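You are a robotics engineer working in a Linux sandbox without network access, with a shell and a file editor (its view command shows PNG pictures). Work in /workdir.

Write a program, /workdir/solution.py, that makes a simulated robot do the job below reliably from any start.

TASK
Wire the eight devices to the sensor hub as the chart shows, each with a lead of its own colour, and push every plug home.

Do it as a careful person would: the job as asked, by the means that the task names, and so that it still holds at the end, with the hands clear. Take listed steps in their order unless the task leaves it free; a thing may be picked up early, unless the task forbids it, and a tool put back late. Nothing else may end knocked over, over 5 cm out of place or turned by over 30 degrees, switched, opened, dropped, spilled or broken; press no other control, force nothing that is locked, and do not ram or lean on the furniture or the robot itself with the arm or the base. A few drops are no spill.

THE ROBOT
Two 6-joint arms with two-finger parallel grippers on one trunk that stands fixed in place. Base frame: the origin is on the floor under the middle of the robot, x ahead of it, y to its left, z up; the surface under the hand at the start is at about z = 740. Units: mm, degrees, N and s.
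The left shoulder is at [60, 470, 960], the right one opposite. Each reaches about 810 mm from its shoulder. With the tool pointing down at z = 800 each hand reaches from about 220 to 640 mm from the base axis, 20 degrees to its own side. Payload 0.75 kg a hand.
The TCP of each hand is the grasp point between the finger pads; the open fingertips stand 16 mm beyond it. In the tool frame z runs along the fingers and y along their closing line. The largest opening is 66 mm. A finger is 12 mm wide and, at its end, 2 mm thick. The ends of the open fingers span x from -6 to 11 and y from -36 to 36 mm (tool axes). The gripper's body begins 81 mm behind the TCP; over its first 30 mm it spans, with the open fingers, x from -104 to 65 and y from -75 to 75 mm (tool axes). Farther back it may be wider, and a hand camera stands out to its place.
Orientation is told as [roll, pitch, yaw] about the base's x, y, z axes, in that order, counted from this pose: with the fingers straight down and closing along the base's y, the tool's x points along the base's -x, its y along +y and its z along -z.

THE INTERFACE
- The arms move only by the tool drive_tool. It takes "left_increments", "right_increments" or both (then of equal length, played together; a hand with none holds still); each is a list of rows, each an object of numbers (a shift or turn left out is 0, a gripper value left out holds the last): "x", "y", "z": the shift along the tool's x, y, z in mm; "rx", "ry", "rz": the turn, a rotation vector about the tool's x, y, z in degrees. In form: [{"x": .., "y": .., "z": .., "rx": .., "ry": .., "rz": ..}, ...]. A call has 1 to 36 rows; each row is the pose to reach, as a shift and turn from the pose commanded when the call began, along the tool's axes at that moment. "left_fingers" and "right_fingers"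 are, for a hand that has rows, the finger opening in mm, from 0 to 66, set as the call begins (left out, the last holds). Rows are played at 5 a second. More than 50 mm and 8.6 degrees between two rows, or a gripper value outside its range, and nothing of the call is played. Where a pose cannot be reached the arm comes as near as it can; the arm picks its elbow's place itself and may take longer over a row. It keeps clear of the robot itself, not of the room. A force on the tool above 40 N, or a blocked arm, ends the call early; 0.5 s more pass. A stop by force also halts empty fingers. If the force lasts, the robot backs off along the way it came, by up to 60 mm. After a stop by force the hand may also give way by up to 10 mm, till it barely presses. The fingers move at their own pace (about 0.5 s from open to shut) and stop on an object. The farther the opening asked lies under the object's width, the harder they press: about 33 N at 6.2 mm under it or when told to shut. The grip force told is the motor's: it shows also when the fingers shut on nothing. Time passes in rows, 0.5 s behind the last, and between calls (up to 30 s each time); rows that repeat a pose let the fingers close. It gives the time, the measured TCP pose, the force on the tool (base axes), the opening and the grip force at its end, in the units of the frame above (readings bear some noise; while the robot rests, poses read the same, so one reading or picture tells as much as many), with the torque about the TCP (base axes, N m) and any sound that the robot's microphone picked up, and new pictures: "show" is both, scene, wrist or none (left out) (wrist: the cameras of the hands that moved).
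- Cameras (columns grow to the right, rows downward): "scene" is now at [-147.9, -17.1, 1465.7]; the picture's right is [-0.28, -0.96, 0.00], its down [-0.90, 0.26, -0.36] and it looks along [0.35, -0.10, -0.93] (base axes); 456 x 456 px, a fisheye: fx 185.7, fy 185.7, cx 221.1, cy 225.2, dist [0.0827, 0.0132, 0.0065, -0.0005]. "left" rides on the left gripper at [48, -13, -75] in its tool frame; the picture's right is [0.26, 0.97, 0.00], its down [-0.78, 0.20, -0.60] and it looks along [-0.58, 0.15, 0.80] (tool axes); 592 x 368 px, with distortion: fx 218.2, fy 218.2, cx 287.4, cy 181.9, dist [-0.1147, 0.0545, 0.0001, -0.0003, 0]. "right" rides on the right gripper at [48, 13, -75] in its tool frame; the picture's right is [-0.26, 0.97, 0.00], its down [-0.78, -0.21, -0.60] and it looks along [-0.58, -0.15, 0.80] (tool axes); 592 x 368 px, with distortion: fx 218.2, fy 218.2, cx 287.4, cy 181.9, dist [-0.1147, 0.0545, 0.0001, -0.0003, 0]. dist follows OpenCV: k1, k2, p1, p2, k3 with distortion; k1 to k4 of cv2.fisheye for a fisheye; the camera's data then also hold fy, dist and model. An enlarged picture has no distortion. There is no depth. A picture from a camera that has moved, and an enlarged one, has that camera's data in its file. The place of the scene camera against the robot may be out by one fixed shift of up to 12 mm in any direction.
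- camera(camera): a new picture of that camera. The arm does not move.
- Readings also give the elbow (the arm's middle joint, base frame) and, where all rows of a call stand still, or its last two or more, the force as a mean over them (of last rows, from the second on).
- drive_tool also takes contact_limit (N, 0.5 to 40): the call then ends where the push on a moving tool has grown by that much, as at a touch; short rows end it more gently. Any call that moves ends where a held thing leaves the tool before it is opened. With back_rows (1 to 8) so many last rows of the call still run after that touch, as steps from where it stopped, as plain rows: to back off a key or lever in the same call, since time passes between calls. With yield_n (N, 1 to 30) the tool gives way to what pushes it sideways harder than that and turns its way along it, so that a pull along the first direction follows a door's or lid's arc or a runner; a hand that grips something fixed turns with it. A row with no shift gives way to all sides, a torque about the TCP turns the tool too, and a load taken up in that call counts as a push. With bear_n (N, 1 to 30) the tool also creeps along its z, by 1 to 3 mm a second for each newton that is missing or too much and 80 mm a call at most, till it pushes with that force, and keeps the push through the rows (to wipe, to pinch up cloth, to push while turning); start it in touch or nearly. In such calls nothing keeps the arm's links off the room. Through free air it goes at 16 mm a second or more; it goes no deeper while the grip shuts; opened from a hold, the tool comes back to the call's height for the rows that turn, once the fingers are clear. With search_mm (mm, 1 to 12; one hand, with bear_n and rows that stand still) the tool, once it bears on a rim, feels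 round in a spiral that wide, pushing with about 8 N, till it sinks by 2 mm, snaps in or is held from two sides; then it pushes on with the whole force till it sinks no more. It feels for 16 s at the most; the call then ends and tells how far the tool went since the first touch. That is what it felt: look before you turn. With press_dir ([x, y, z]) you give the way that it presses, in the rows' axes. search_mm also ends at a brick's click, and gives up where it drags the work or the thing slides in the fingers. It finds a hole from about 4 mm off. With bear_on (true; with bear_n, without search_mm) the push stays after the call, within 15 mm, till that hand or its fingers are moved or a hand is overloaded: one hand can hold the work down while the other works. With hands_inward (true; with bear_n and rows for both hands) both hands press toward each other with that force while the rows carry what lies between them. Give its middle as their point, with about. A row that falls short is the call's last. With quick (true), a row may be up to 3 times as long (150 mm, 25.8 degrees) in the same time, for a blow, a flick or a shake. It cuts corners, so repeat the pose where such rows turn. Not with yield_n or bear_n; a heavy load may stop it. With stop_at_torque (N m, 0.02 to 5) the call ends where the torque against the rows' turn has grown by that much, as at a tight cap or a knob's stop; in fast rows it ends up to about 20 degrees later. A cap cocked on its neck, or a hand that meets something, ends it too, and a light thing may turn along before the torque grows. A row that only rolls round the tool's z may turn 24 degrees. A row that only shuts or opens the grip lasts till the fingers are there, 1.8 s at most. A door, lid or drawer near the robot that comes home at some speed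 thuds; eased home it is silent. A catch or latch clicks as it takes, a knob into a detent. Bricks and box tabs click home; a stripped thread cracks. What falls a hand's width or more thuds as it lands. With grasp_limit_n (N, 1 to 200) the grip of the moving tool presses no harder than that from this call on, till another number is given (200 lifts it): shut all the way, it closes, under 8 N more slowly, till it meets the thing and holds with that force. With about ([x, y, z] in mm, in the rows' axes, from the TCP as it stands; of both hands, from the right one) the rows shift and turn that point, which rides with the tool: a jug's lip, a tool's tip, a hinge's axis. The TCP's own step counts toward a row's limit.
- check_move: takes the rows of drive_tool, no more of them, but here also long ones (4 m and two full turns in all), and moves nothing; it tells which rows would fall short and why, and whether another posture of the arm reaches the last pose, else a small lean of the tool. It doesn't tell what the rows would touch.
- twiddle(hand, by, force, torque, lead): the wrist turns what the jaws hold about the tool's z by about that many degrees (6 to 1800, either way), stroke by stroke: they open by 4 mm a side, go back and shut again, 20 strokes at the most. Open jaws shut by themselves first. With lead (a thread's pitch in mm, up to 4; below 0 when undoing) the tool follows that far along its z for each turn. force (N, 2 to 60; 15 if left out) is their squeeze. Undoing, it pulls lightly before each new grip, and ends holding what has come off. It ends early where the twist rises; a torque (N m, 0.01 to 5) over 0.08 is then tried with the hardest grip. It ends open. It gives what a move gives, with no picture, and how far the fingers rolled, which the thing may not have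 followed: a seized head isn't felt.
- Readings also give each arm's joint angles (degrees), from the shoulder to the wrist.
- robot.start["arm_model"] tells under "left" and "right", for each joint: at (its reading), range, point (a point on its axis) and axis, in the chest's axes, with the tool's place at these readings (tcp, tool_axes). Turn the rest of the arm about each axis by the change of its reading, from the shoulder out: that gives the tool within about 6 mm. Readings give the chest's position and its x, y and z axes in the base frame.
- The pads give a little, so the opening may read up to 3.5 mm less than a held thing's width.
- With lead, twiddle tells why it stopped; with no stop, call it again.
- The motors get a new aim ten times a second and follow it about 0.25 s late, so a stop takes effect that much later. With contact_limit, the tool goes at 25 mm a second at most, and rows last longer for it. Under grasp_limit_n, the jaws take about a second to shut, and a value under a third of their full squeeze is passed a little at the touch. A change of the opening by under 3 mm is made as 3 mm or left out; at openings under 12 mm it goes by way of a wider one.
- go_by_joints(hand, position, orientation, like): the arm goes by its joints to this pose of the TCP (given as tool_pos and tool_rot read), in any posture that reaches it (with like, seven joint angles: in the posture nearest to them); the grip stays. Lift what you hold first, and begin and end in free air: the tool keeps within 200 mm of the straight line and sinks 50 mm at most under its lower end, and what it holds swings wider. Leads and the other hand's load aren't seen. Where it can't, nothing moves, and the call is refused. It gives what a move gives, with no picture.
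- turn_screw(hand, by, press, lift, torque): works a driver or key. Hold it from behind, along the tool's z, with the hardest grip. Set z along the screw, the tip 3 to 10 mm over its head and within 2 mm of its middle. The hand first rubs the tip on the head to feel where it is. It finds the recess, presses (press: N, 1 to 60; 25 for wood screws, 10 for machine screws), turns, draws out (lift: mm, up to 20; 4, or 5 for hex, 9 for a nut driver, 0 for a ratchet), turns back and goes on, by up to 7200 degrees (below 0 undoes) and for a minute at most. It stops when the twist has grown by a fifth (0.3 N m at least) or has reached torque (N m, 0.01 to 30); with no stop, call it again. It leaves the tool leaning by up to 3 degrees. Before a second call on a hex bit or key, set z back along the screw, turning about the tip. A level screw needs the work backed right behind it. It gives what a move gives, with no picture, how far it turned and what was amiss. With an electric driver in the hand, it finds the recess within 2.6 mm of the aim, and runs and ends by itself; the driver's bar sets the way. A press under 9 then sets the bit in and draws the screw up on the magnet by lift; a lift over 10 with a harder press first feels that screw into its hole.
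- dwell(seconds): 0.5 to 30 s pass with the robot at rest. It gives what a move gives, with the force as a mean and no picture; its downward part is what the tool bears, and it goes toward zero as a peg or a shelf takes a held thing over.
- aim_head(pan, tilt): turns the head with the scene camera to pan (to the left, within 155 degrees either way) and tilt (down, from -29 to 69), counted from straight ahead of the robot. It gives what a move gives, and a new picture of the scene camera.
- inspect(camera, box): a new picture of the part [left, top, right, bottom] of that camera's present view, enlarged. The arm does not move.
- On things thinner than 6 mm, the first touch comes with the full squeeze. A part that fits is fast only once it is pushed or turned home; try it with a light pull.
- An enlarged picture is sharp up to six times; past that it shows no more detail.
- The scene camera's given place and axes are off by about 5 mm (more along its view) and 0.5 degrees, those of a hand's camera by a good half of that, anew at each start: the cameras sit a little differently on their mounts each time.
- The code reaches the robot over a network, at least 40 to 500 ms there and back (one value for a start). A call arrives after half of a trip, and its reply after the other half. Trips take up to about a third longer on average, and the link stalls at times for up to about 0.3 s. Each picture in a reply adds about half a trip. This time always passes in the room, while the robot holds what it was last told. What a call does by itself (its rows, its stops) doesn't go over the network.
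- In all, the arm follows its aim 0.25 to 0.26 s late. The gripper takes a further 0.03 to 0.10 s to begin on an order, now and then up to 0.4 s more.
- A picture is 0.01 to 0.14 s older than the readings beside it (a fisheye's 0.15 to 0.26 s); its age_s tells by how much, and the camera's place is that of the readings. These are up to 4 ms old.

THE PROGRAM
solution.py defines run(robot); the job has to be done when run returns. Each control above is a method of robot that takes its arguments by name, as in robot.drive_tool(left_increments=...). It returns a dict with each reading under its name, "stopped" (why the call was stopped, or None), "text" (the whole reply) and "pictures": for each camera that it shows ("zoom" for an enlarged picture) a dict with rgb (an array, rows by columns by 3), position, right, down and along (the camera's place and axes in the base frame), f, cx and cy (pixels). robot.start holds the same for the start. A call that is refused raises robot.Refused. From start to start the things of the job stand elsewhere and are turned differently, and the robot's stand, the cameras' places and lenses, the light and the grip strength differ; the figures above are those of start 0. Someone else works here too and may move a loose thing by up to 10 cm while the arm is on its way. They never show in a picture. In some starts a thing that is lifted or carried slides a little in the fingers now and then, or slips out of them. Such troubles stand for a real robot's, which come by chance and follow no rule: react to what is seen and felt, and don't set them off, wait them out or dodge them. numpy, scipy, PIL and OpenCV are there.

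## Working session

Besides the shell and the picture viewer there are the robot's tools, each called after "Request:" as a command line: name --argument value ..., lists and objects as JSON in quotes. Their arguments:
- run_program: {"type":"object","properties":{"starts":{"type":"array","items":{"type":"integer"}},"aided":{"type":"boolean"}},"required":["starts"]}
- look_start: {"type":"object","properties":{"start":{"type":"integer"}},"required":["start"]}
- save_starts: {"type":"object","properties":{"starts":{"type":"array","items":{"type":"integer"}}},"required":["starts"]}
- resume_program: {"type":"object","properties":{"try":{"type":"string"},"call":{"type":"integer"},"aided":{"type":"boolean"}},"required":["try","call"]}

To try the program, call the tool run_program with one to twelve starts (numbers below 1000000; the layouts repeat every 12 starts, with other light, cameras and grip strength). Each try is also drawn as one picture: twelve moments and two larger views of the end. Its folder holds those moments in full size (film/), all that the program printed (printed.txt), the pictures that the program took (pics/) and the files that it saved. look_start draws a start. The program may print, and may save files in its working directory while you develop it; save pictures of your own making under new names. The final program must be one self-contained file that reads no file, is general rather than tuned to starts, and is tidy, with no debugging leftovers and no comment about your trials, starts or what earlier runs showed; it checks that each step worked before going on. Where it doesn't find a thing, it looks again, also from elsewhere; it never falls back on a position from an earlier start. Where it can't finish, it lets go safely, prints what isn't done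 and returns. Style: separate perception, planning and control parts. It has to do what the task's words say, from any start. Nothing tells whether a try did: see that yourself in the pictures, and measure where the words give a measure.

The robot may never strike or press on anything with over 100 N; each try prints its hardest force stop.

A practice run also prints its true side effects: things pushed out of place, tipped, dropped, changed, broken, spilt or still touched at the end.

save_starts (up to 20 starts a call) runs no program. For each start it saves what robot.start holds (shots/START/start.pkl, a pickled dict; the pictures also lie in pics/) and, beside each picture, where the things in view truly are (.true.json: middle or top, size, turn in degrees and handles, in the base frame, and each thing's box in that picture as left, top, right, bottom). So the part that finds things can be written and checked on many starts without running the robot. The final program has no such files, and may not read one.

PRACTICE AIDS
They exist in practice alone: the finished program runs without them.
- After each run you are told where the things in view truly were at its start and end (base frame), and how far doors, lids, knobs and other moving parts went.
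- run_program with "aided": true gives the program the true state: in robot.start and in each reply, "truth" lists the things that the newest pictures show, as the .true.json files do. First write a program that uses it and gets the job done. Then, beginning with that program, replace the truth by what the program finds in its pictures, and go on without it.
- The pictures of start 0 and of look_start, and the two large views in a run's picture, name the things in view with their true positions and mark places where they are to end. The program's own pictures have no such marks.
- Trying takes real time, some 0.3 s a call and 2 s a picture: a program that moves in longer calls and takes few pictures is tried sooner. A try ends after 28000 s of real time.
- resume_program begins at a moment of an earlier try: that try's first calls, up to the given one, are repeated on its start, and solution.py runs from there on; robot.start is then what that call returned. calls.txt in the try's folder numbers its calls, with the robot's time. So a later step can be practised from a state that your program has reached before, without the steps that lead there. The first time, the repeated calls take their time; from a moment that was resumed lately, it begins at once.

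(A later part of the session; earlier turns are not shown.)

```bash
cd /workdir; cat src/28_close.py src/40_control.py; cat dev/rec.py dev/e2.py
```

```text
# ======================================================================================
# Perception: a plug or a socket at close range
# ======================================================================================

def bilinear(image, pixels):
    pixels = np.asarray(pixels, np.float32)
    values = cv2.remap(image, pixels.reshape(len(pixels), -1, 2), None, cv2.INTER_LINEAR)
    return values.reshape(pixels.shape[:-1] + image.shape[2:])


class Edges:
    """How strong an edge runs across a given direction anywhere in a picture, from 0 to 1."""

    def __init__(self, view, blur):
        image = cv2.GaussianBlur(np.log(view.rgb + np.float32(10)), (0, 0), blur)
        dv, du = (blur * slope for slope in np.gradient(image, axis=(0, 1)))
        self.tensor = np.dstack([(du * du).mean(2), 2 * (du * dv).mean(2), (dv * dv).mean(2)])

    def across(self, pixels, normals):
        """For pixels of shape (points, trials, 2) and one normal for each point."""
        weights = np.c_[normals[:, 0] ** 2, normals.prod(1), normals[:, 1] ** 2]
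        slope = np.sqrt(np.maximum((bilinear(self.tensor, pixels) * weights[:, None]).sum(-1), 0))
        return slope / (slope + 0.04)


class PlugContour:
    """The rims and flanks that a plug shows to a camera above and behind it."""
    RIMS = ((27.4, 3.8), (17.2, 6.8), (6.3, 7.35), (-16.5, 4.9), (-27.5, 3.0))
    FLANKS = ((22.5, 26.5), (8.0, 16.0), (-13.0, 5.0), (-26.5, -21.0))

    @classmethod
    def curves(cls, plug, eye):
        offset = eye - plug.centre
        offset = offset - plug.axis * (offset @ plug.axis)
        up = unit(offset)
        side = np.cross(plug.axis, up)

        def surface(along, radius, angle):
            return plug.at(along) + np.reshape(radius, (-1, 1)) * (np.outer(np.cos(angle), up) + np.outer(np.sin(angle), side))

        curves = [surface(along, radius, np.linspace(-1.15, 1.15, 16)) for along, radius in cls.RIMS]
        for ends, sign in itertools.product(cls.FLANKS, (-1, 1)):
            along = np.linspace(*ends, 8)
            radius = plug_radius(along)
            curves.append(surface(along, radius, sign * np.arccos(radius / np.linalg.norm(offset))))
        return curves

    @classmethod
    def project(cls, plug, view):
        """Pixels along the contour and the normals there."""
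        curves = [view.project(curve) for curve in cls.curves(plug, view.eye)]
        tangents = unit(np.vstack([np.gradient(curve, axis=0) for curve in curves]))
        return np.vstack(curves), tangents[:, ::-1] * (1, -1)


def nearest_edges(edges, pixels, normals, reach):
    """The offset of the best edge along each normal, and its strength."""
    offsets = np.linspace(-reach, reach, 41)
    strength = edges.across(pixels[:, None] + offsets[:, None] * normals[:, None], normals)
    tops = np.pad((strength[:, 1:-1] >= strength[:, :-2]) & (strength[:, 1:-1] > strength[:, 2:]), ((0, 0), (1, 1)))
    best = (strength * tops * np.exp(-(offsets / reach) ** 2)).argmax(1)
    index = np.arange(len(pixels))
    return offsets[best], (strength * tops)[index, best]


def fit_plug(view, guess, up, spread, reach):
    """Fits a plug's contour to an enlarged picture.

    The spread tells how far the guess may be out: along the plug, sideways and in the
    direction up (mm), then in yaw and pitch (degrees). The score is the share of the
    contour that was found.
    """
    side = unit(np.cross(up, guess.axis))
    frame = np.array([guess.axis, side, np.cross(guess.axis, side)])
    spread = np.array(spread, float)
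    scale = view.focal[0] / np.linalg.norm(guess.centre - view.eye)

    def varied(values):
        return Plug(guess.centre + values[:3] @ frame, unit(np.r_[1, np.tan(np.radians(values[3:]))] @ frame))

    def settle(values):
        for window in (1.2, 0.8, 0.5, 0.35):
            pixels, normals = PlugContour.project(varied(values), view)
            offsets, strength = nearest_edges(fine, pixels, normals, window * scale)
            targets = pixels + offsets[:, None] * normals

            def errors(trial):
                return ((PlugContour.project(varied(trial), view)[0] - targets) * normals).sum(1) / scale

            slopes = np.array([errors(values + 0.1 * d) - errors(values) for d in np.eye(5)]).T / 0.1
            misses, step = errors(values), np.zeros(5)
            for _ in range(6):
                weights = strength / (1 + ((misses + slopes @ step) / (0.3 * window)) ** 2) / 0.3 ** 2
                normal = slopes.T @ (slopes * weights[:, None]) + np.diag(spread ** -2)
                step = -np.linalg.solve(normal, slopes.T @ (weights * misses) + values / spread ** 2)
            values = values + step
        pixels, normals = PlugContour.project(varied(values), view)
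        offsets, strength = nearest_edges(fine, pixels, normals, 0.5 * scale)
        plug = varied(values)
        plug.score = float(np.mean(np.minimum(strength / 0.3, 1) * np.exp(-(offsets / (0.3 * scale)) ** 2)))
        return plug.score - 0.004 * ((values / spread) ** 2).sum(), plug

    coarse, fine = Edges(view, 0.35 * scale), Edges(view, max(0.11 * scale, 1.0))
    shifts = np.array(list(itertools.product(np.arange(-reach, reach + 0.1, 0.5), repeat=2)))
    starts = []
    for angles in itertools.product(*(np.arange(-2 * s // 3 + 1, 2 * s // 3 + 1) * 3.0 for s in spread[3:])):
        values = np.r_[0, 0, 0, angles]
        pixels, normals = PlugContour.project(varied(values), view)
        slopes = np.array([PlugContour.project(varied(values + d), view)[0] - pixels for d in np.eye(5)[:2]])
        scores = coarse.across(pixels[:, None] + np.einsum('sk,kpc->psc', shifts, slopes), normals).mean(0)
        starts.append((scores.max(), np.r_[shifts[scores.argmax()], 0, angles]))
    starts.sort(key=lambda start: -start[0])
    return max((settle(values) for _, values in starts[:3]), key=lambda result: result[0])[1]


# ======================================================================================
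# Control: the arms and the head
# ======================================================================================

def between(start, goal, pace, turn_pace=7.0):
    """Poses on the straight way from start to goal, ending with the goal."""
    change = difference(goal, start)
    count = max(1, math.ceil(np.linalg.norm(change[:3]) / pace), math.ceil(np.linalg.norm(change[3:]) / turn_pace))
    return [pose(start[:3, 3] + change[:3] * k / count, turn(change[3:] * k / count) @ start[:3, :3])
            for k in range(1, count + 1)]


class Slack:
    """How far each joint trails its command: a bias, plus friction against its last motion.

    Both are learnt from every free move by a Kalman filter.
    """

    def __init__(self):
        self.state = np.array([[0, 0.25], [-0.5, 0.75], [0.1, 0.5], [0, 0.05], [0, 0.05], [0, 0.1]])
        self.covariance = np.array([np.diag([0.3, 0.1]) ** 2] * 6)

    def lead(self, motion, present):
        """The lead of the command that ends this motion on the spot, given the present lead."""
        bias, friction = self.state.T
        moving = np.clip(np.abs(motion) / 0.05, 0, 1)
        resting = np.clip(present, bias - np.abs(friction), bias + np.abs(friction))
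        return moving * (bias + np.sign(motion) * friction) + (1 - moving) * resting

    def learn(self, motion, lead, distance):
        for j, (state, covariance) in enumerate(zip(self.state, self.covariance)):
            covariance += np.diag([0.03 ** 2 + (0.003 * distance) ** 2, (0.0005 * distance) ** 2])
            if abs(motion[j]) > 0.06:
                row = np.array([1, np.sign(motion[j])])
                gain = covariance @ row / (row @ covariance @ row + 0.1 ** 2)
                state += gain * (lead[j] - row @ state)
                covariance -= np.outer(gain, row @ covariance)


class Stopped(Trouble):
    """The robot ended a move early."""


class Arm:
    """One arm with its gripper and camera, moved by true poses in the rack frame."""
    STIFFNESS = np.array([1.2, 4.6, 4.5, 1.0, 2.3, 0.6])

    def __init__(self, robot, side):
        start = robot.start
        self.robot, self.side, self.sign = robot, side, 1 if side == 'left' else -1
        self.kinematics = Kinematics(start['arm_model'][side], pose(start['chest position'], np.transpose(start['chest axes'])))
        self.slack = Slack()
        self._read(start)
        self.aim, self.aim_known = self.reading, False
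        self.wide_view = View(start['pictures'][side])
        self.calibration = Calibration(self.kinematics, np.eye(4), inverse(self.reading) @ self.wide_view.pose)
        self.rest = pose((200, 470 * self.sign, 1000), FINGERS_DOWN)

    def _read(self, reply):
        rotation = Rotation.from_euler('xyz', reply[f'{self.side}_tool_rot'], degrees=True).as_matrix()
        self.reading = pose(reply[f'{self.side}_tool_pos'], rotation @ FINGERS_DOWN)
        told = np.array(reply[f'{self.side}_joint angles'], float)[self.kinematics.used]
        exact = self.kinematics.solve(self.reading, told)
        self.joints = told if exact is None else exact
        self.width = reply[f'{self.side}_gripper_width']
        self.force = np.array(reply[f'{self.side}_ft_force'], float)
        self.snapped = 'snap' in reply.get('text', '')

    @property
    def tool(self):
        return self.calibration.tool(self.joints)

    def _lead(self):
        return np.linalg.solve(self.kinematics.jacobian(self.joints), difference(self.aim, self.reading))

    def _drive(self, aims, fingers=None):
        options = {} if fingers is None else {f'{self.side}_fingers': float(fingers)}
        snapped = False
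        for first in range(0, len(aims), 36):
            part = aims[first:first + 36]
            rows = [dict(zip(('x', 'y', 'z', 'rx', 'ry', 'rz'), difference(inverse(self.aim) @ aim, np.eye(4)).tolist()))
                    for aim in part]
            reply = self.robot.drive_tool(**{f'{self.side}_increments': rows}, **options)
            self._read(reply)
            self.snapped = snapped = snapped or self.snapped
            self.aim, options = part[-1], {}
            if reply['stopped']:
                self.aim, self.aim_known = self.reading, False
                raise Stopped(f'the {self.side} arm was stopped: {reply["stopped"]}')

    def move(self, *goals, pace=40.0, fingers=None, push=None, free=True, hold=1):
        """Goes through the goals in straight lines, leading each joint by what it would trail.

        push is (force, point) for a force that the hand shall exert on top of that.
        """
        before, start = self.joints, self.tool
        joints, tool, lead, aims = before, start, self._lead(), [self.aim]
        for goal in goals:
            way = between(tool, goal, 30.0, 10.0)
            for waypoint in way:
                previous, joints = joints, self.calibration.joints(waypoint, joints)
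                if joints is None:
                    raise Trouble(f'the {self.side} arm cannot reach a pose')
            motion, tool = joints - previous, goal
            lead = self.slack.lead(motion, lead)
            aims += between(aims[-1], self.kinematics.forward(joints + lead + self._stretch(joints, push)), pace)
        self._drive(aims[1:] + aims[-1:] * hold, fingers)
        if free and push is None:
            motion = self.joints - before if len(goals) == len(way) == 1 else motion
            self.slack.learn(motion, self._lead(), np.linalg.norm(self.tool[:3, 3] - start[:3, 3]))

    def _stretch(self, joints, push):
        if push is None:
            return 0.0
        force, point = push
        _, points, axes = self.kinematics.chain(joints)
        base = self.calibration.base
        torques = (np.cross(apply(inverse(base), point) - points, force @ base[:3, :3]) * axes).sum(1) / 1000
        return torques / self.STIFFNESS

    def set_fingers(self, width):
        self._drive([self.aim] * 3, width)

    def park(self):
        """Goes to rest beside the table, out of the head camera's way."""
        if self.aim is not self.rest:
            self._drive(between(self.aim, self.rest, 45.0, 8.0))
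        if not self.aim_known:
            like = self.kinematics.solve(self.rest, self.joints)
            self._read(self.robot.go_by_joints(hand=self.side, position=self.rest[:3, 3].tolist(), orientation=[0, 0, 0],
                                               like=np.insert(like, 2, 0.0).tolist()))
        self.aim, self.aim_known = self.rest, True

    def picture(self):
        """The whole picture of the hand's camera, as the readings place it."""
        return View(self.robot.camera(camera=self.side)['pictures'][self.side])

    def look(self, points, margin):
        """An enlarged view of these points of the rack frame."""
        wide = copy.copy(self.wide_view)
        wide.pose = self.tool @ self.calibration.mount
        return self.calibration.place(enlarge(self.robot, self.side, wide, points, margin), self.joints)


def enlarge(robot, camera, wide, points, margin):
    """An enlarged picture of what a camera's wide view shows of the points."""
    pixels, size = wide.project(points).reshape(-1, 2), np.array(wide.rgb.shape[1::-1])
    low, high = np.clip(pixels.min(0) - margin, 0, size - 20), np.clip(pixels.max(0) + margin, 20, size)
    return View(robot.inspect(camera=camera, box=[int(v) for v in (*low, *high)])['pictures']['zoom'])


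class Head:
    """The head camera, which keeps its aim once it has found the rack."""
    AIMS = ((0, 50), (0, 42), (15, 50), (-15, 50), (0, 58))

    def __init__(self, robot):
        self.robot, self.wide, self.frame = robot, None, None

    def look(self, points, margin=4):
        return enlarge(self.robot, 'scene', self.wide.moved(self.frame), points, margin).moved(self.frame)

    def find_rack(self, pan, tilt):
        """Aims the head and fixes the rack frame; gives the Face and the links of the chart."""
        self.wide = View(self.robot.aim_head(pan=pan, tilt=tilt)['pictures']['scene'])
        rough = find_hub(enlarge(self.robot, 'scene', self.wide, [(450, 350, 740), (680, -350, 840), (680, 350, 840)], 4))
        if rough is None:
            raise Trouble('the hub is not in view')
        self.frame = inverse(rough)
        views = [self.look([(0, y + dy, z) for dy in (-165, 165) for z in (20, 110)]) for y in (290, -290, 0)]
        views = [view.moved(rough) for view in views]
        self.frame = fit_head(views, rough)
        if self.frame is None:
            raise Trouble('the sockets are not in view')
        views = [view.moved(self.frame) for view in views]
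        chart = [self.look([(CHART_X, y + dy, z) for dy in (-160, 160) for z in (160, 310)]) for y in (150, -150)]
        return Face(views), read_chart(chart + views)

    def base(self):
        """The robot's base frame in the rack frame, roughly."""
        rack = inverse(self.frame)
        return inverse(pose((*rack[:2, 3], TABLE_Z), turn(turn_vector(rack[:3, :3]) * Z)))

    def table(self):
        return TableMap([self.look([(x, y + dy, 0) for x in (-325, 0) for dy in (-175, 175)], 1) for y in (345, -345, 0)])


import pickle, time
np.set_printoptions(suppress=True,linewidth=200,precision=2)
class Rec:
    def __init__(s,robot): s._r=robot; s.start=robot.start; s.Refused=robot.Refused; s.n=0; s.clock=0; s.last=robot.start; s.log=[]
    def __getattr__(s,n):
        f=getattr(s._r,n)
        def g(**k):
            r=f(**k); s.n+=1; s.clock=r.get('clock',s.clock); s.last=r
            s.log.append((n,k,{a:b for a,b in r.items() if a not in('pictures','arm_model')})); return r
        return g
OUT=[]
def note(*a):
    if not OUT: OUT.append(open('out.txt','w'))
    print(*a,file=OUT[0],flush=True)
def run(robot):
    robot=Rec(robot); D=[]; S=[]
    try: collect(robot,D,S)
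    finally: pickle.dump((D,S,robot.log),open('data.pkl','wb'))
def collect(robot,D,S):
    arms=[Arm(robot,s) for s in('left','right')]
    for a in arms: a.park()
    head=Head(robot); face,links=head.find_rack(0,50); note([str(l) for l in links])
    for a in arms:
        a.calibration=Calibration(a.kinematics,head.base(),a.calibration.given_mount); s=a.sign
        for x,y,z,yaw,lean,roll in [(-110,380,120,0,22,0),(-125,300,95,25,22,0),(-75,240,100,-25,25,0),(-55,170,90,0,25,0),(-130,60,90,-15,28,0),(-65,10,100,0,25,33),(-100,150,160,0,25,20),(-60,340,95,0,22,0)]:
            a.move(pose((x,s*y,z),tool_rotation(s*yaw,lean,-s*roll)),hold=2); v=a.picture(); m=face.match(a.calibration.place(v,a.joints))
            if m: a.calibration.sights.append((v,a.joints,*m)); a.calibration.fit()
            note(a.side,m and len(m[0]))
        note(a.calibration.values); a.park()
    T=head.table(); leads=[l for c in T.plugs for l in LeadFinder(T,c).discover(4)]
    for a in arms:
        s=a.sign; ls=sorted(leads,key=lambda l:-s*l.plugs[0].centre[1])
        for l,sock,lean,roll in((ls[0],405*s,22,0),(ls[1],335*s,22,0),(ls[2],54*s,25,20)):
            T=head.table(); [LeadFinder(T,c).update([l for l in leads if l.colour==c]) for c in T.plugs]
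            p=max(l.plugs,key=lambda p:s*p.centre[1]); R=tool_rotation(p.heading,lean); h=16*math.cos(math.radians(lean))+11*math.sin(math.radians(lean))
            G=pose((*p.at(-5.)[:2],h),R); up=-R[:,2]
            def snap(tag,pts,m=6):
                v=a.look(pts,m); D.append(dict(tag=tag,side=a.side,colour=l.colour,view=v.__dict__,tool=a.tool,plug=(p.centre,p.axis),sock=sock,lean=lean,width=a.width,truth=robot.last.get('truth'),reading=a.reading))
            ends=lambda q:[q.at(u)+d for u in(-32.,30.) for d in(8*Y,-8*Y)]
            a.move(shifted(G,up*100),shifted(G,up*30),fingers=40); snap('hover',ends(p),14)
            a.move(shifted(G,up*6),fingers=30,pace=10)
            for k in range(6):
                z0=a.tool[2,3]; goal=shifted(G,Z*(z0-2.5-h)); a.move(goal,free=False); note('down',difference(goal,a.tool),a.tool[2,3]-h,a.force)
                if z0-a.tool[2,3]<1.2: break
            snap('table',ends(p)); a.set_fingers(0); note('width',a.width); G=a.tool; held=p.moved(inverse(G))
            held.centre[1]=0; snap('shut',ends(held.moved(a.tool)))
            a.move(shifted(G,Z*60),pace=15); snap('lift',ends(held.moved(a.tool)))
            R2=tool_rotation(0,lean,-s*roll); H=pose(socket_point(sock)-PLUG_HALF*X-R2@held.centre,R2)
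            a.move(shifted(H,(-35,0,30)),shifted(H,(-24,0,0)),pace=25)
            for x in(-20,-16,-14,-12,-10,-8,-6):
                goal=shifted(H,x*X); q0=a.joints; a.move(goal); S.append((a.side,x,q0,a.joints,a._lead(),difference(goal,a.tool))); note(x,difference(goal,a.tool),a._lead())
                if x in(-14,-6):
                    q=held.moved(a.tool); snap(f'sock{x}',[q.at(-8.),socket_point(sock)+12*Z],3)
                    if x==-14: snap('sockall',[q.at(-32.),socket_point(sock)+12*Z],3)
            a.move(shifted(H,(-35,0,30)),shifted(G,Z*60),shifted(G,Z*3),pace=25); a.set_fingers(28); a.move(shifted(G,up*80)); a.park()
        note(a.slack.state.ravel())
```

```bash
cd /workdir; ls runs/016_start17 runs/016_start17/film; cat runs/016_start17/out.txt | head -120; cat dev/show.py dev/draw.py
```

```text
runs/016_start17:
calls.txt
data.pkl
film
film.png
out.txt
pics
printed.txt
solution.py

runs/016_start17/film:
00_0s.png
01_15s.png
02_35s.png
03_55s.png
04_81s.png
05_98s.png
06_120s.png
07_147s.png
08_174s.png
09_204s.png
10_239s.png
11_274s.png
['the yellow lead from device 1 from the left to port 2', 'the grey lead from device 2 from the left to port 4', 'the yellow lead from device 3 from the left to port 5', 'the grey lead from device 4 from the left to port 1', 'the grey lead from device 5 from the left to port 3', 'the yellow lead from device 6 from the left to port 8', 'the grey lead from device 7 from the left to port 6', 'the yellow lead from device 8 from the left to port 7']
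left 6
left None
left 16
left 12
left 15
left 21
left 22
left 10
[-0.29 -1.03  1.4   2.4   0.89  3.66  0.    0.23 -0.48  0.19 -0.02 -0.   -1.48  0.88 -0.29  0.07 -0.18 -0.18  0.11  0.43 -0.41 -0.07 -0.06  0.04]
right 8
right 6
right 16
right 11
right 14
right 19
right 26
right 10
[-0.43 -0.03  0.16  1.2  -0.61 -0.91 -0.    0.19 -0.19 -0.71  0.25 -0.    2.79  1.91 -1.32  0.07 -0.04 -0.08 -9.19 -4.61 -0.04 -0.02 -0.1  -0.25]
down [-0.06 -0.68 -0.36 -0.15 -0.04  0.14] 5.013346460602257 [-4.5  3.7  4.6]
down [-0.31 -1.13  0.13 -0.25 -0.13  0.09] 2.3794037445470266 [-5.   3.3  4.7]
down [ 1.83 -1.67  0.99 -0.1  -0.17  0.25] -1.1076029591568286 [0.6 1.  2.7]
down [ 0.98 -1.66 -2.52 -0.14  0.15 -0.36] -1.084295401804674 [-16.6   3.9  16.6]
width 13.5
-20 [ 0.12 -0.85 -0.17 -0.07  0.06  0.08] [-0.32 -0.63 -0.72  0.34 -0.01 -0.42]
-16 [ 0.1  -0.8  -0.68  0.23  0.02 -0.19] [-0.18 -0.54 -0.77 -0.26  0.06  0.02]
-14 [ 0.81 -0.63 -0.69  0.05 -0.17 -0.05] [ 0.24 -0.44 -0.79 -0.36 -0.18  0.35]
-12 [ 0.56  0.54 -0.    0.16  0.03  0.19] [ 0.15 -0.49 -0.88 -0.4   0.04  0.5 ]
-10 [ 0.99 -0.68 -0.3   0.16 -0.08 -0.31] [-0.21 -0.38 -0.97 -0.25 -0.01  0.01]
-8 [ 0.48 -0.14 -0.5   0.17 -0.09 -0.4 ] [-0.13 -0.39 -0.86 -0.41 -0.14 -0.06]
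-6 [-0.36 -0.05 -0.2   0.02  0.14  0.03] [-0.25 -0.46 -0.85 -0.15  0.09  0.  ]
down [-1.52  1.39 -0.32  0.37  0.02 -0.1 ] 1.862281128683172 [-7.3  2.8  3.5]
down [ 0.14 -0.55 -0.03  0.08  0.16 -0.14] -0.6114015104373394 [ 0.7 -0.8  4.5]
down [-0.76 -0.13 -2.3   0.17  0.15 -0.2 ] -0.8108141166096985 [-10.7   7.6  10.2]
width 13.9
-20 [-1.1  -0.39 -0.52  0.02 -0.01  0.02] [-0.28 -0.62 -0.74 -0.17 -0.12 -0.04]
-16 [-0.43  0.09 -0.73  0.23  0.06  0.11] [-0.23 -0.51 -0.86 -0.59  0.09  0.43]
-14 [-0.23  0.91 -0.43  0.23  0.06 -0.09] [-0.27 -0.56 -0.79  0.14  0.01 -0.38]
-12 [-0.8   1.04 -1.03  0.23 -0.16 -0.46] [-0.34 -0.62 -0.41 -0.44 -0.48  0.18]
-10 [ 0.52 -0.43 -0.94  0.24 -0.16 -0.56] [-0.26 -0.42 -0.73 -0.03 -0.09 -0.01]
-8 [ 1.41  0.01 -1.24  0.25 -0.16 -0.46] [-0.33 -0.29 -0.9   0.04 -0.04 -0.06]
-6 [ 1.    0.64 -0.05  0.26 -0.16 -0.45] [-0.38 -0.44 -0.82  0.18 -0.13 -0.24]
down [-1.01 -0.68 -1.   -0.11  0.57 -0.26] 4.334759506465154 [-5.   4.7  4.3]
down [-1.46 -0.62 -1.11 -0.09  0.67 -0.27] 2.949736429205352 [-3.3  3.2  4.4]
down [-2.13  0.37 -2.4   0.31  0.78 -0.2 ] 2.8522962162187397 [-2.8  0.9  3.8]
width 13.5
-20 [ 1.11 -0.52  2.58 -0.21  0.19  0.18] [-0.36 -0.64 -1.13  0.44  0.19 -0.71]
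-16 [ 1.38 -0.86  1.92 -0.22 -0.54 -0.31] [-0.33 -0.74 -0.86  0.07 -0.33 -0.58]
-14 [-0.57 -0.07 -0.72 -0.25  0.26  0.2 ] [-0.34 -0.66 -0.75 -0.02 -0.43 -0.52]
-12 [ 0.03 -0.31 -0.96  0.22  0.09  0.12] [-0.25 -0.45 -1.15  0.05  0.07 -0.24]
-10 [-0.27 -0.67 -0.37  0.22  0.19  0.22] [-0.18 -0.48 -1.27  0.    0.35 -0.05]
-8 [ 0.38  0.11 -0.07 -0.03  0.06  0.22] [-0.27 -0.58 -1.05  0.05 -0.14  0.2 ]
-6 [ 0.1  -0.03  0.22  0.07 -0.04 -0.13] [-0.27 -0.63 -0.99  0.11 -0.14 -0.36]
[ 0.17  0.39 -0.65  0.73 -0.73  0.33 -0.57  0.14  0.04  0.11  0.95  0.5 ]
down [ 0.07 -1.28 -0.07 -0.31 -0.04  0.01] 2.699635306165156 [-6.1 -1.5  3.8]
down [-0.23 -0.47 -0.16 -0.19 -0.    0.35] 0.3553505978064422 [-5.8 -1.3  5.6]
down [-0.34  0.27 -0.43 -0.02  0.42  0.26] -1.719357170571847 [1.5 1.5 5.6]
down [-0.56  0.07 -2.31  0.03  0.3  -0.01] -1.9092380576196675 [-12.4   0.   12.2]
width 13.9
-20 [ 0.73  0.26 -0.43  0.44 -0.21 -0.32] [-0.26 -0.2  -1.01  0.01  0.03 -0.54]
-16 [ 0.9  -0.47  1.46  0.07 -0.2  -0.26] [-0.2  -0.43 -1.06  0.02  0.13 -0.26]
-14 [-0.7  -0.26 -0.93  0.16 -0.   -0.33] [-0.22 -0.29 -0.84  0.1  -0.14  0.47]
-12 [-1.21 -0.22 -0.23 -0.21  0.09  0.23] [-0.13 -0.43 -0.74 -0.34 -0.21  0.4 ]
-10 [-1.79  0.36 -0.    0.25 -0.01 -0.3 ] [-0.06 -0.6  -0.46 -0.21 -0.25  0.33]
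-8 [-0.8   0.1  -0.32 -0.03  0.29 -0.  ] [-0.05 -0.53 -0.76 -0.04  0.06  0.28]
-6 [ 0.8  -0.15 -0.3   0.05 -0.11  0.12] [-0.13 -0.35 -0.85  0.21 -0.2  -0.29]
down [-1.29  0.85  0.1   0.04 -0.    0.05] 1.3293290333364993 [-6.7 -2.4  4.9]
down [-1.09  0.37 -0.1  -0.23 -0.01  0.35] -1.0674239052923795 [-1.4  0.3  2.3]
down [-0.79  0.67 -1.3  -0.23 -0.11  0.35] -2.266754347704399 [-2.6  0.4  6.4]
width 13.9
-20 [-1.17  0.72  0.32  0.04  0.08 -0.01] [ 0.   -0.5  -0.69  0.01 -0.33  0.41]
-16 [-0.08 -0.06  0.13 -0.05  0.08  0.15] [-0.12 -0.45 -0.81  0.17 -0.23 -0.29]
-14 [ 0.62 -0.96 -0.16 -0.06  0.08  0.24] [-0.31 -0.37 -0.9   0.46 -0.22 -1.  ]
-12 [-0.11 -1.73  0.34 -0.15  0.08  0.11] [-0.34 -0.52 -0.76  0.13 -0.14 -0.77]
-10 [ 0.81 -0.33  0.45  0.13  0.08 -0.09] [-0.36 -0.44 -1.    0.66 -0.04 -1.11]
-8 [-0.73  0.2  -0.06  0.04 -0.   -0.42] [-0.15 -0.52 -0.71 -0.28 -0.16  0.19]
-6 [-0.34 -0.08 -0.97 -0.15  0.2  -0.2 ] [-0.21 -0.33 -0.91 -0.07  0.08  0.19]
down [ 0.72 -1.43  0.72 -0.29  0.07  0.07] 1.3538717266682099 [-7.6 -5.3  4.6]
down [ 0.64 -1.32  0.42 -0.23 -0.14  0.43] -1.561215361183038 [-6.5 -3.9  4.8]
down [ 0.61 -1.48 -2.   -0.21 -0.    0.07] -2.060790778258827 [-7.5 -5.6  9. ]
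width 13.5
-20 [-0.4  -0.86 -0.99 -0.3  -0.08 -0.07] [-0.01 -0.38 -1.24 -0.46 -0.07  0.24]
-16 [-0.57 -0.76 -1.16  0.41  0.32 -0.8 ] [-0.08 -0.41 -1.01 -0.52 -0.34  0.78]
-14 [-0.25 -0.76  1.06  0.24 -0.18  0.15] [-0.17 -0.73 -0.67  0.3  -0.36  0.49]
-12 [ 1.55 -0.25  0.96  0.24 -0.18  0.15] [-0.29 -2.02 -0.4   0.47 -0.17 -0.55]
-10 [ 0.99  0.88 -0.29 -0.26 -0.38  0.16] [ 0.03 -0.32 -1.29 -0.84  0.12  0.62]
-8 [ 0.32  0.3  -1.06  0.12  0.26 -0.23] [-0.09 -0.32 -1.33 -0.2  -0.11  0.49]
-6 [-0.09 -1.88 -1.04 -0.03  0.49 -0.21] [-0.27 -0.45 -1.1   0.68  0.1  -0.49]
[-0.42  0.02 -0.6   0.61 -0.34  0.32  0.76 -0.02 -0.12 -0.07 -0.94  0.07]
import sys,pickle,cv2,numpy as np,glob
tag,sz,cols=sys.argv[1],int(sys.argv[2]),int(sys.argv[3]); out=[]
for f in sys.argv[4:]:
    for d in pickle.load(open(f,'rb'))[0]:
        if d['tag'] in tag.split(','):
            im=d['view']['rgb'][::-1,::-1,::-1]; k=sz/max(im.shape); 
            if len(out)<7: print(d['tag'],im.shape,d['view']['focal'])
            im=cv2.resize(im,None,fx=k,fy=k,interpolation=cv2.INTER_AREA); out.append(cv2.copyMakeBorder(im,0,sz-im.shape[0],0,sz-im.shape[1],0))
out+=[out[0]*0]*(-len(out)%cols)
cv2.imwrite('/tmp/m.png',np.vstack([np.hstack(out[i:i+cols]) for i in range(0,len(out),cols)]))
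def draw_map(T,leads,sc=2):
    im=cv2.resize(T.image,None,fx=sc,fy=sc,interpolation=cv2.INTER_CUBIC)[...,::-1].copy()
    px=lambda p:(np.stack(T.grid.pixel(p)[::-1],-1)*sc+.5).astype(np.int32)
    for n,l in enumerate(leads):
        if l.cable is not None and l.loose(): cv2.polylines(im,[px(l.cable)],False,(255,0,0))
        for p in l.loose():
            cv2.arrowedLine(im,tuple(px(p.centre)),tuple(px(p.at(27.5))),(0,0,255) if p.score else (255,0,255),1); cv2.putText(im,f'{n}',tuple(px(p.at(32.))),0,.45,(0,255,0))
    return im
```

View /workdir/start0/pics/000_scene.png

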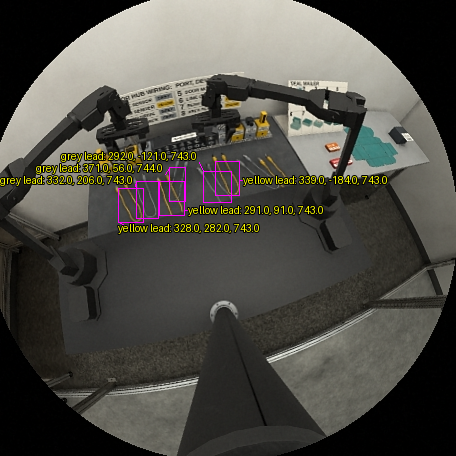

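```bash
cd /workdir; python dev/show.py hover,table,shut 500 3 runs/016_start17/data.pkl; python -c "
import cv2
im=cv2.imread('/tmp/m.png'); print(im.shape)
rows=[im[i*500:i*500+316] for i in range(6)]
import numpy as np
cv2.imwrite('/tmp/m1.png',np.vstack(rows[:3])); cv2.imwrite('/tmp/m2.png',np.vstack(rows[3:]))"
```

```text
hover (373, 592, 3) [641.4 641.4]
table (373, 592, 3) [717. 717.]
shut (373, 592, 3) [695.1 695.1]
hover (373, 592, 3) [687.8 687.8]
table (373, 592, 3) [728.4 728.4]
shut (373, 592, 3) [699.4 699.4]
hover (373, 592, 3) [742.7 742.7]
(3000, 1500, 3)
```

View /tmp/m1.png

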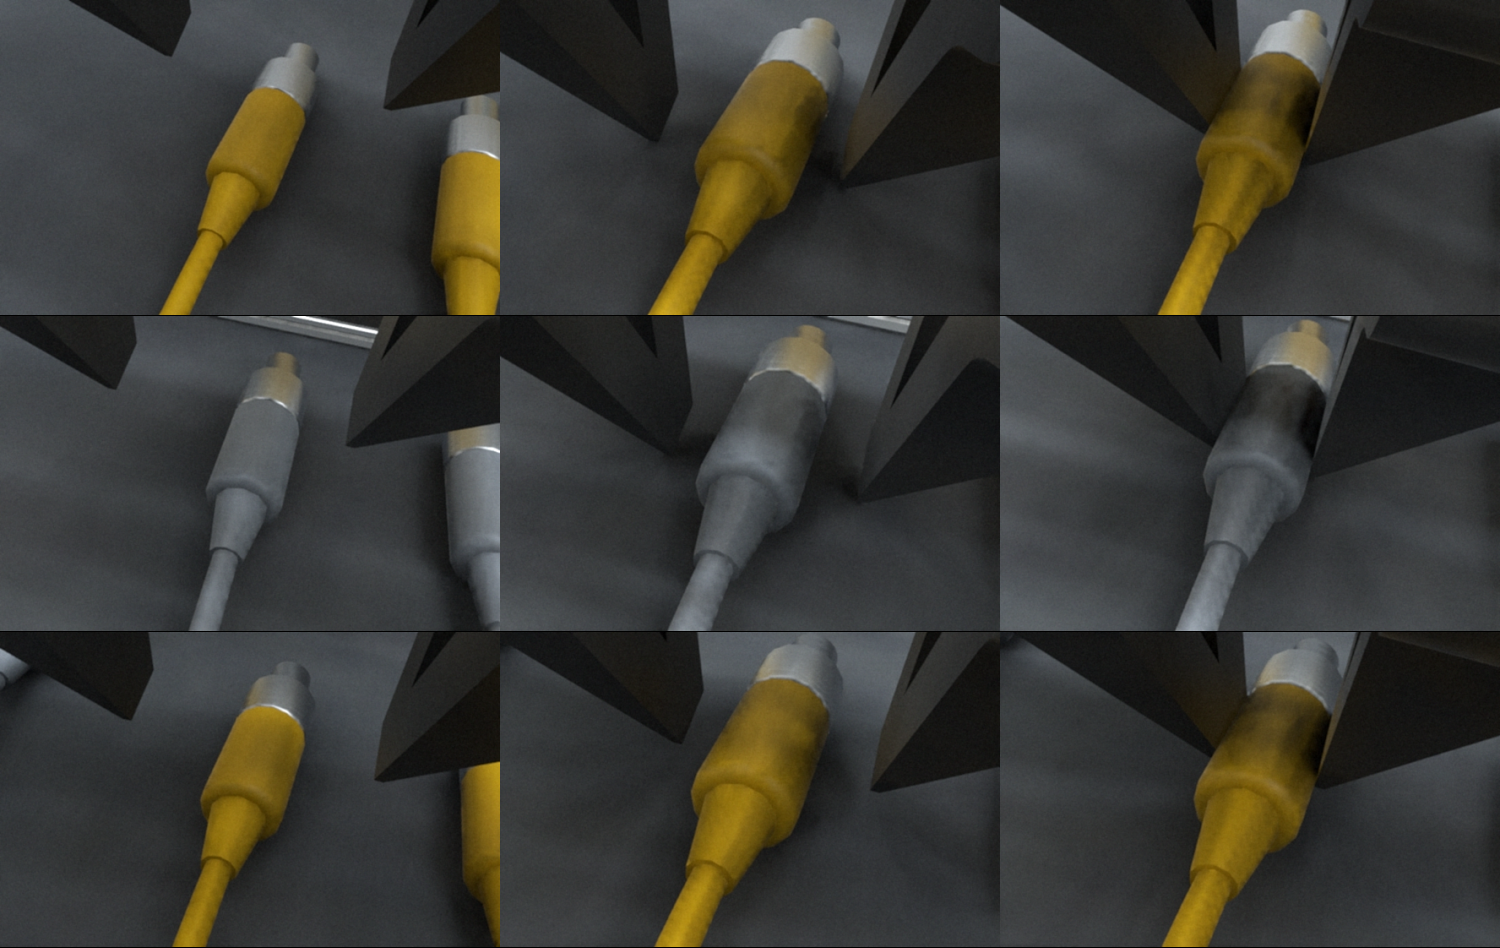

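View /workdir/runs/016_start17/film.png

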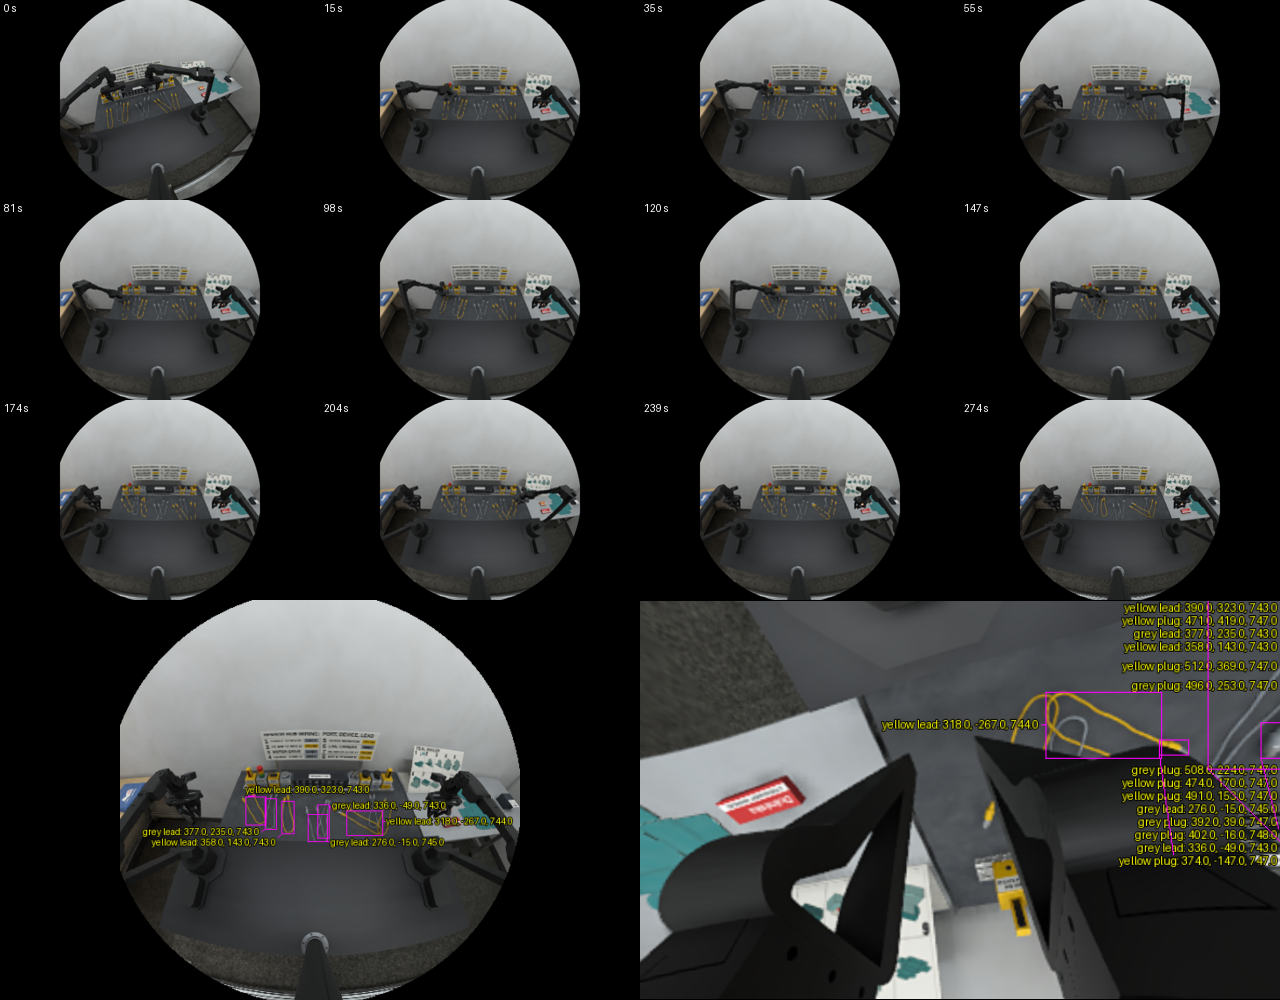

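```bash
cd /workdir; python dev/show.py lift,sockall,sock-14,sock-6 400 4 runs/016_start17/data.pkl; python -c "
import cv2
im=cv2.imread('/tmp/m.png'); print(im.shape)
rows=[im[i*400:i*400+253] for i in range(6)]
import numpy as np
cv2.imwrite('/tmp/m1.png',np.vstack(rows))"
```

```text
lift (373, 592, 3) [695.1 695.1]
sock-14 (373, 592, 3) [1067.9 1067.9]
sockall (373, 592, 3) [661.8 661.8]
sock-6 (373, 592, 3) [1142.8 1142.8]
lift (373, 592, 3) [699.4 699.4]
sock-14 (373, 592, 3) [1050.7 1050.7]
sockall (373, 592, 3) [645. 645.]
(2400, 1600, 3)
```

View /tmp/m1.png

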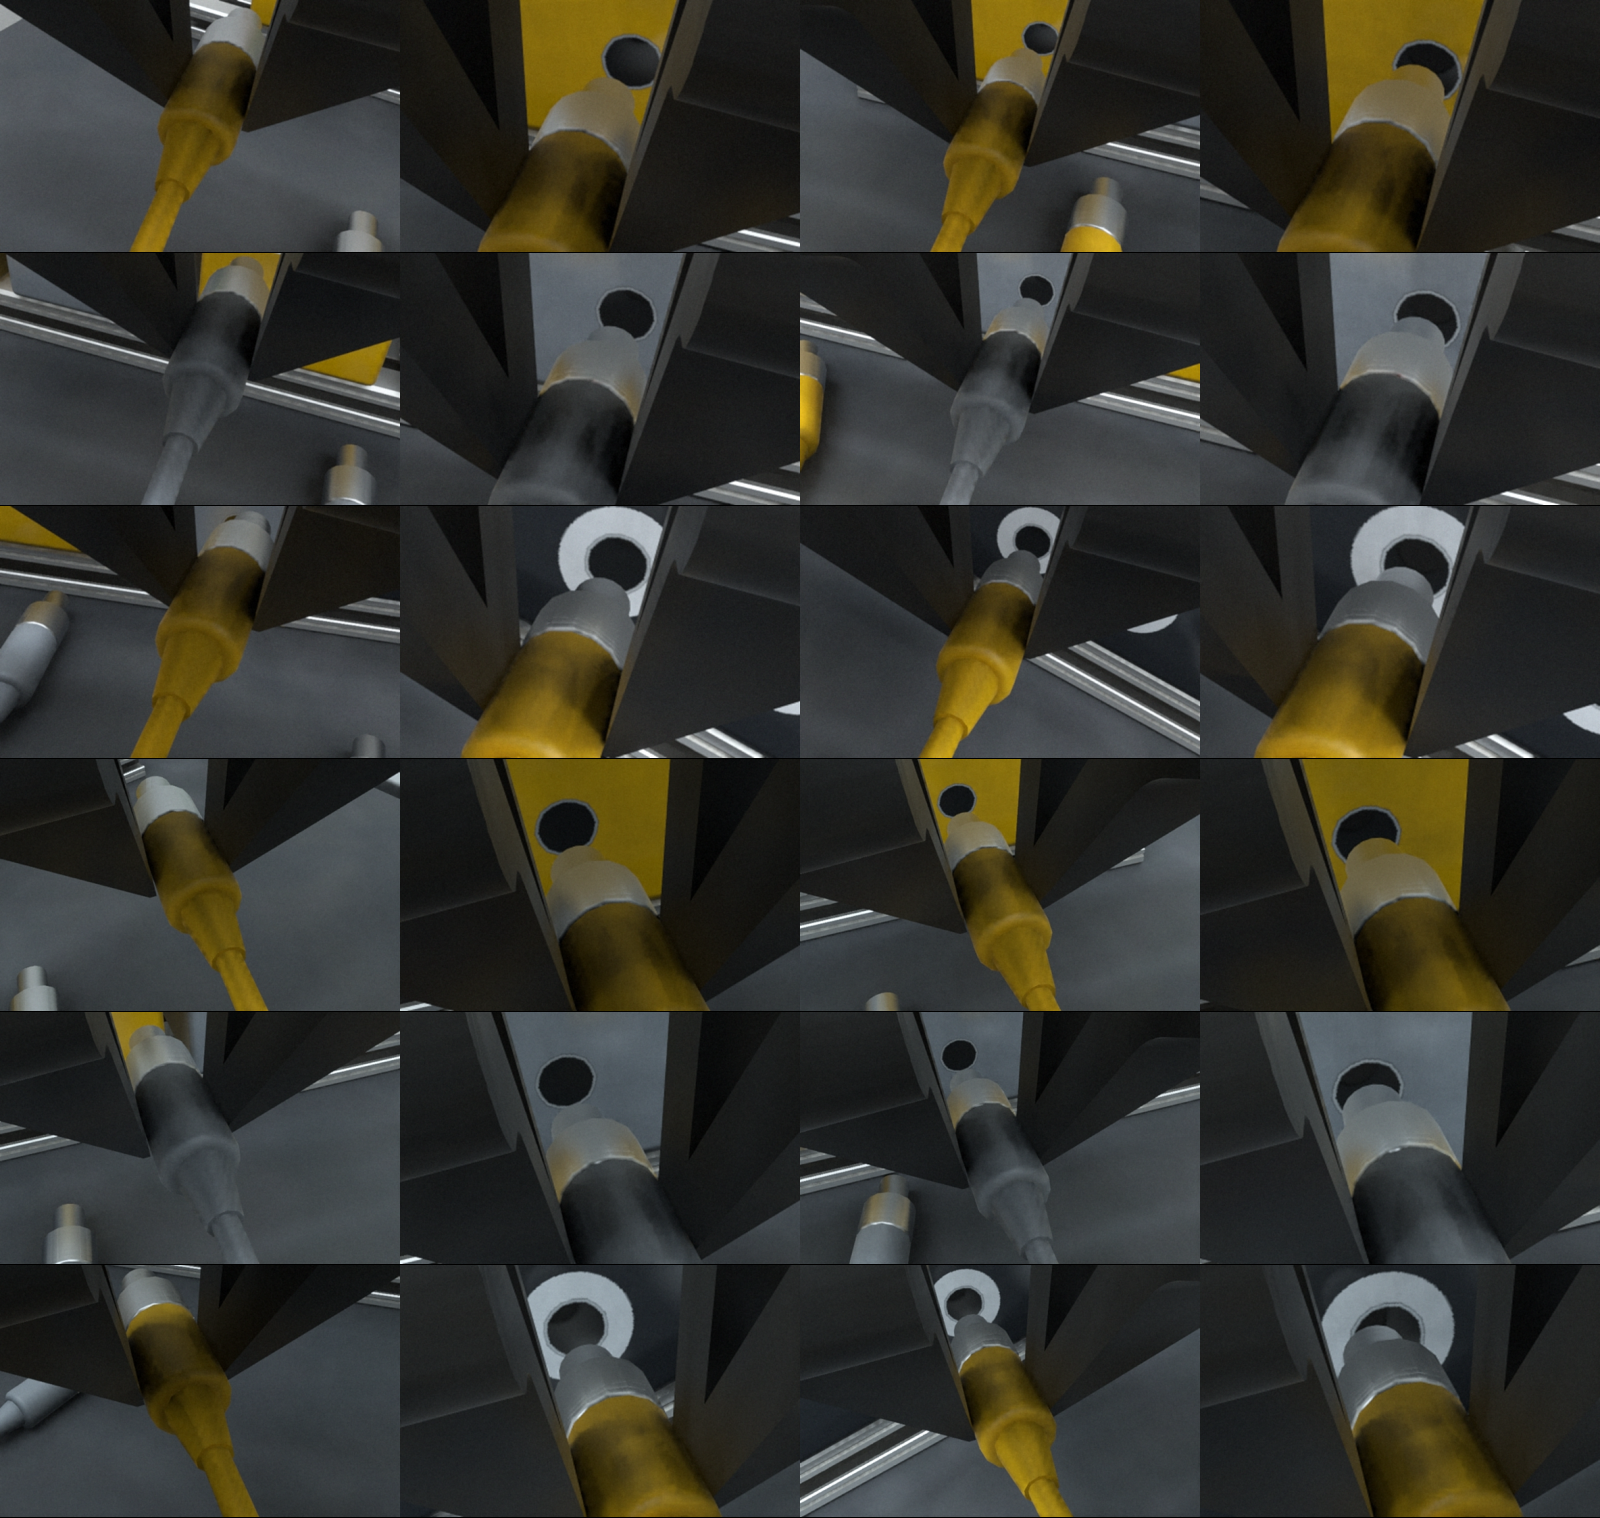

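```bash
cd /workdir; grep -l search_mm runs/*/solution.py; for r in 007 008 009 010 011 012 013 014; do echo == $r; grep -n "search_mm\|bear_n" runs/${r}_start0/solution.py | head -5; tail -n 25 runs/${r}_start0/printed.txt | cut -c1-260; done
```

```text
runs/009_start0/solution.py
== 007
1 grip t=25.3 pos=[451.2, 205.8, 759.4] rot=[-0.3, -20.3, 10.5] F=[2.12, -1.12, 0.56] w=13.3 g=32.8 stop=None
2 lift t=27.2 pos=[454.3, 206.2, 799.8] rot=[0.8, -18.8, -0.2] F=[-0.54, -0.49, -5.89] w=13.3 g=33.1 stop=None
6 front t=32.3 pos=[509.3, 175.5, 789.4] rot=[-0.1, -19.6, 0.0] F=[-12.7, 8.7, 2.8] w=13.3 g=32.8 stop=None
11 front t=37.6 pos=[508.4, 112.0, 788.7] rot=[0.4, -19.6, -0.4] F=[-12.8, 11.6, 3.4] w=13.3 g=32.9 stop=None
[{'name': 'grey plug', 'centre': [493.0, 255.0, 747.0], 'size': [15.0, 15.0, 55.0], 'yaw': -60.0, 'tilt': 91, 'foot_top_z': [740.0, 755.0]}, {'name': 'grey plug', 'centre': [517.0, 114.0, 776.0], 'size': [15.0, 15.0, 55.0], 'yaw': -91.0, 'tilt': 89, 'foot_top_
== 008
1  [480. 165. 805.] t=29.3 pos=[477.2, 165.8, 804.0] rot=[0.1, -19.9, 0.3] F=[-9.1, 8.6, 2.1] w=13.3 g=33.1 [486.0, 168.0, 791.0] yaw-90.0 tilt89 []
2  [498. 165. 797.] t=30.6 pos=[493.8, 165.9, 796.7] rot=[0.0, -20.0, 1.1] F=[-10.1, 7.3, 1.5] w=13.3 g=32.9 [503.0, 168.0, 784.0] yaw-90.0 tilt89 []
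3 aim [505. 162. 793.] t=31.9 pos=[501.1, 161.0, 792.9] rot=[0.1, -20.0, 0.8] F=[-10.3, 8.1, 2.1] w=13.3 g=32.8 [510.0, 163.0, 780.0] yaw-90.0 tilt89 []
4 aim [505. 164. 793.] t=33.2 pos=[502.3, 162.3, 793.1] rot=[0.1, -20.0, 0.9] F=[-4.9, 3.8, 1.7] w=13.3 g=32.9 [511.0, 164.0, 780.0] yaw-90.0 tilt89 []
5 aim [504. 165. 793.] t=34.5 pos=[502.8, 161.8, 793.2] rot=[-0.1, -20.1, 0.9] F=[2.1, -3.7, 0.4] w=13.3 g=33.3 [511.0, 164.0, 780.0] yaw-90.0 tilt90 []
6 aim [503. 166. 793.] t=35.8 pos=[501.9, 162.4, 791.6] rot=[0.0, -20.0, 0.8] F=[6.0, -5.6, -0.7] w=13.3 g=32.8 [510.0, 164.0, 779.0] yaw-90.0 tilt89 []
8 push [505.5 166.  793. ] t=37.6 pos=[503.2, 164.7, 791.7] rot=[0.1, -20.0, 0.8] F=[-4.3, 3.7, 0.4] w=13.3 g=32.7 [512.0, 166.0, 778.0] yaw-90.0 tilt89 []
9 push [508. 166. 793.] t=38.9 pos=[503.5, 165.4, 791.8] rot=[0.1, -19.9, 0.8] F=[-9.1, 7.5, 2.2] w=13.3 g=33.0 [512.0, 167.0, 779.0] yaw-90.0 tilt89 []
10 push [510.5 166.  793. ] t=40.2 pos=[506.4, 165.3, 793.1] rot=[0.0, -19.9, 0.9] F=[-10.9, 7.6, 2.2] w=13.3 g=33.4 [515.0, 167.0, 780.0] yaw-90.0 tilt89 []
11 push [513. 166. 793.] t=41.5 pos=[509.1, 165.0, 792.1] rot=[0.0, -19.9, 0.9] F=[-10.3, 7.4, 2.7] w=13.3 g=33.1 [518.0, 167.0, 779.0] yaw-90.0 tilt89 []
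12 push [515.5 166.  793. ] t=42.8 pos=[509.3, 164.6, 792.0] rot=[0.1, -19.6, 0.9] F=[-12.9, 8.8, 2.1] w=13.3 g=33.5 [518.0, 166.0, 779.0] yaw-90.0 tilt89 []
13 push [518. 166. 793.] t=44.1 pos=[509.4, 164.1, 791.6] rot=[0.2, -19.4, 0.7] F=[-15.4, 9.9, 4.3] w=13.3 g=33.0 [518.0, 166.0, 778.0] yaw-90.0 tilt89 []
14 push [520.5 166.  793. ] t=45.4 pos=[509.3, 163.5, 790.4] rot=[0.3, -19.1, 0.7] F=[-18.1, 9.2, 3.9] w=13.3 g=32.9 [518.0, 165.0, 778.0] yaw-90.0 tilt89 []
15 push [523. 166. 793.] t=46.6 pos=[509.6, 162.6, 789.5] rot=[0.4, -18.8, 0.6] F=[-19.2, 12.0, 3.9] w=13.3 g=33.3 [518.0, 164.0, 776.0] yaw-90.0 tilt88 []
16 push [525.5 166.  793. ] t=47.9 pos=[509.6, 161.7, 788.1] rot=[0.5, -18.5, 0.4] F=[-20.4, 12.5, 4.7] w=13.3 g=32.7 [517.0, 163.0, 775.0] yaw-90.0 tilt88 []
17 push [528. 166. 793.] t=49.2 pos=[509.6, 160.5, 786.9] rot=[0.6, -18.2, 0.3] F=[-23.4, 12.9, 5.0] w=13.3 g=33.2 [517.0, 162.0, 774.0] yaw-90.0 tilt88 []
18 push [530.5 166.  793. ] t=50.5 pos=[509.7, 160.0, 786.4] rot=[0.8, -17.9, 0.3] F=[-26.1, 14.6, 5.8] w=13.3 g=33.2 [517.0, 162.0, 773.0] yaw-90.0 tilt88 []
19 push [533. 166. 793.] t=51.8 pos=[510.1, 158.7, 784.0] rot=[1.0, -17.5, 0.1] F=[-28.0, 15.1, 4.9] w=13.4 g=33.5 [518.0, 160.0, 771.0] yaw-90.0 tilt90 []
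== 009
58:    b.last=robot.drive_tool(left_increments=[{}]*10,bear_n=20,search_mm=4,press_dir=d); say('search')
60:    b.last=robot.drive_tool(left_increments=[{}]*10,bear_n=25,press_dir=d); say('bear')
== 010
== 011
== 012
== 013
== 014
14.622983301010963 42.24269114475151 [-112.3   34.6 1515.1]
t=16.3 pos=[330.2, 149.8, 1101.1] rot=[-42.4, 0.2, -75.2] F=[-6.16, 3.82, -2.67] w=14.6 g=0.1 stop=None
```

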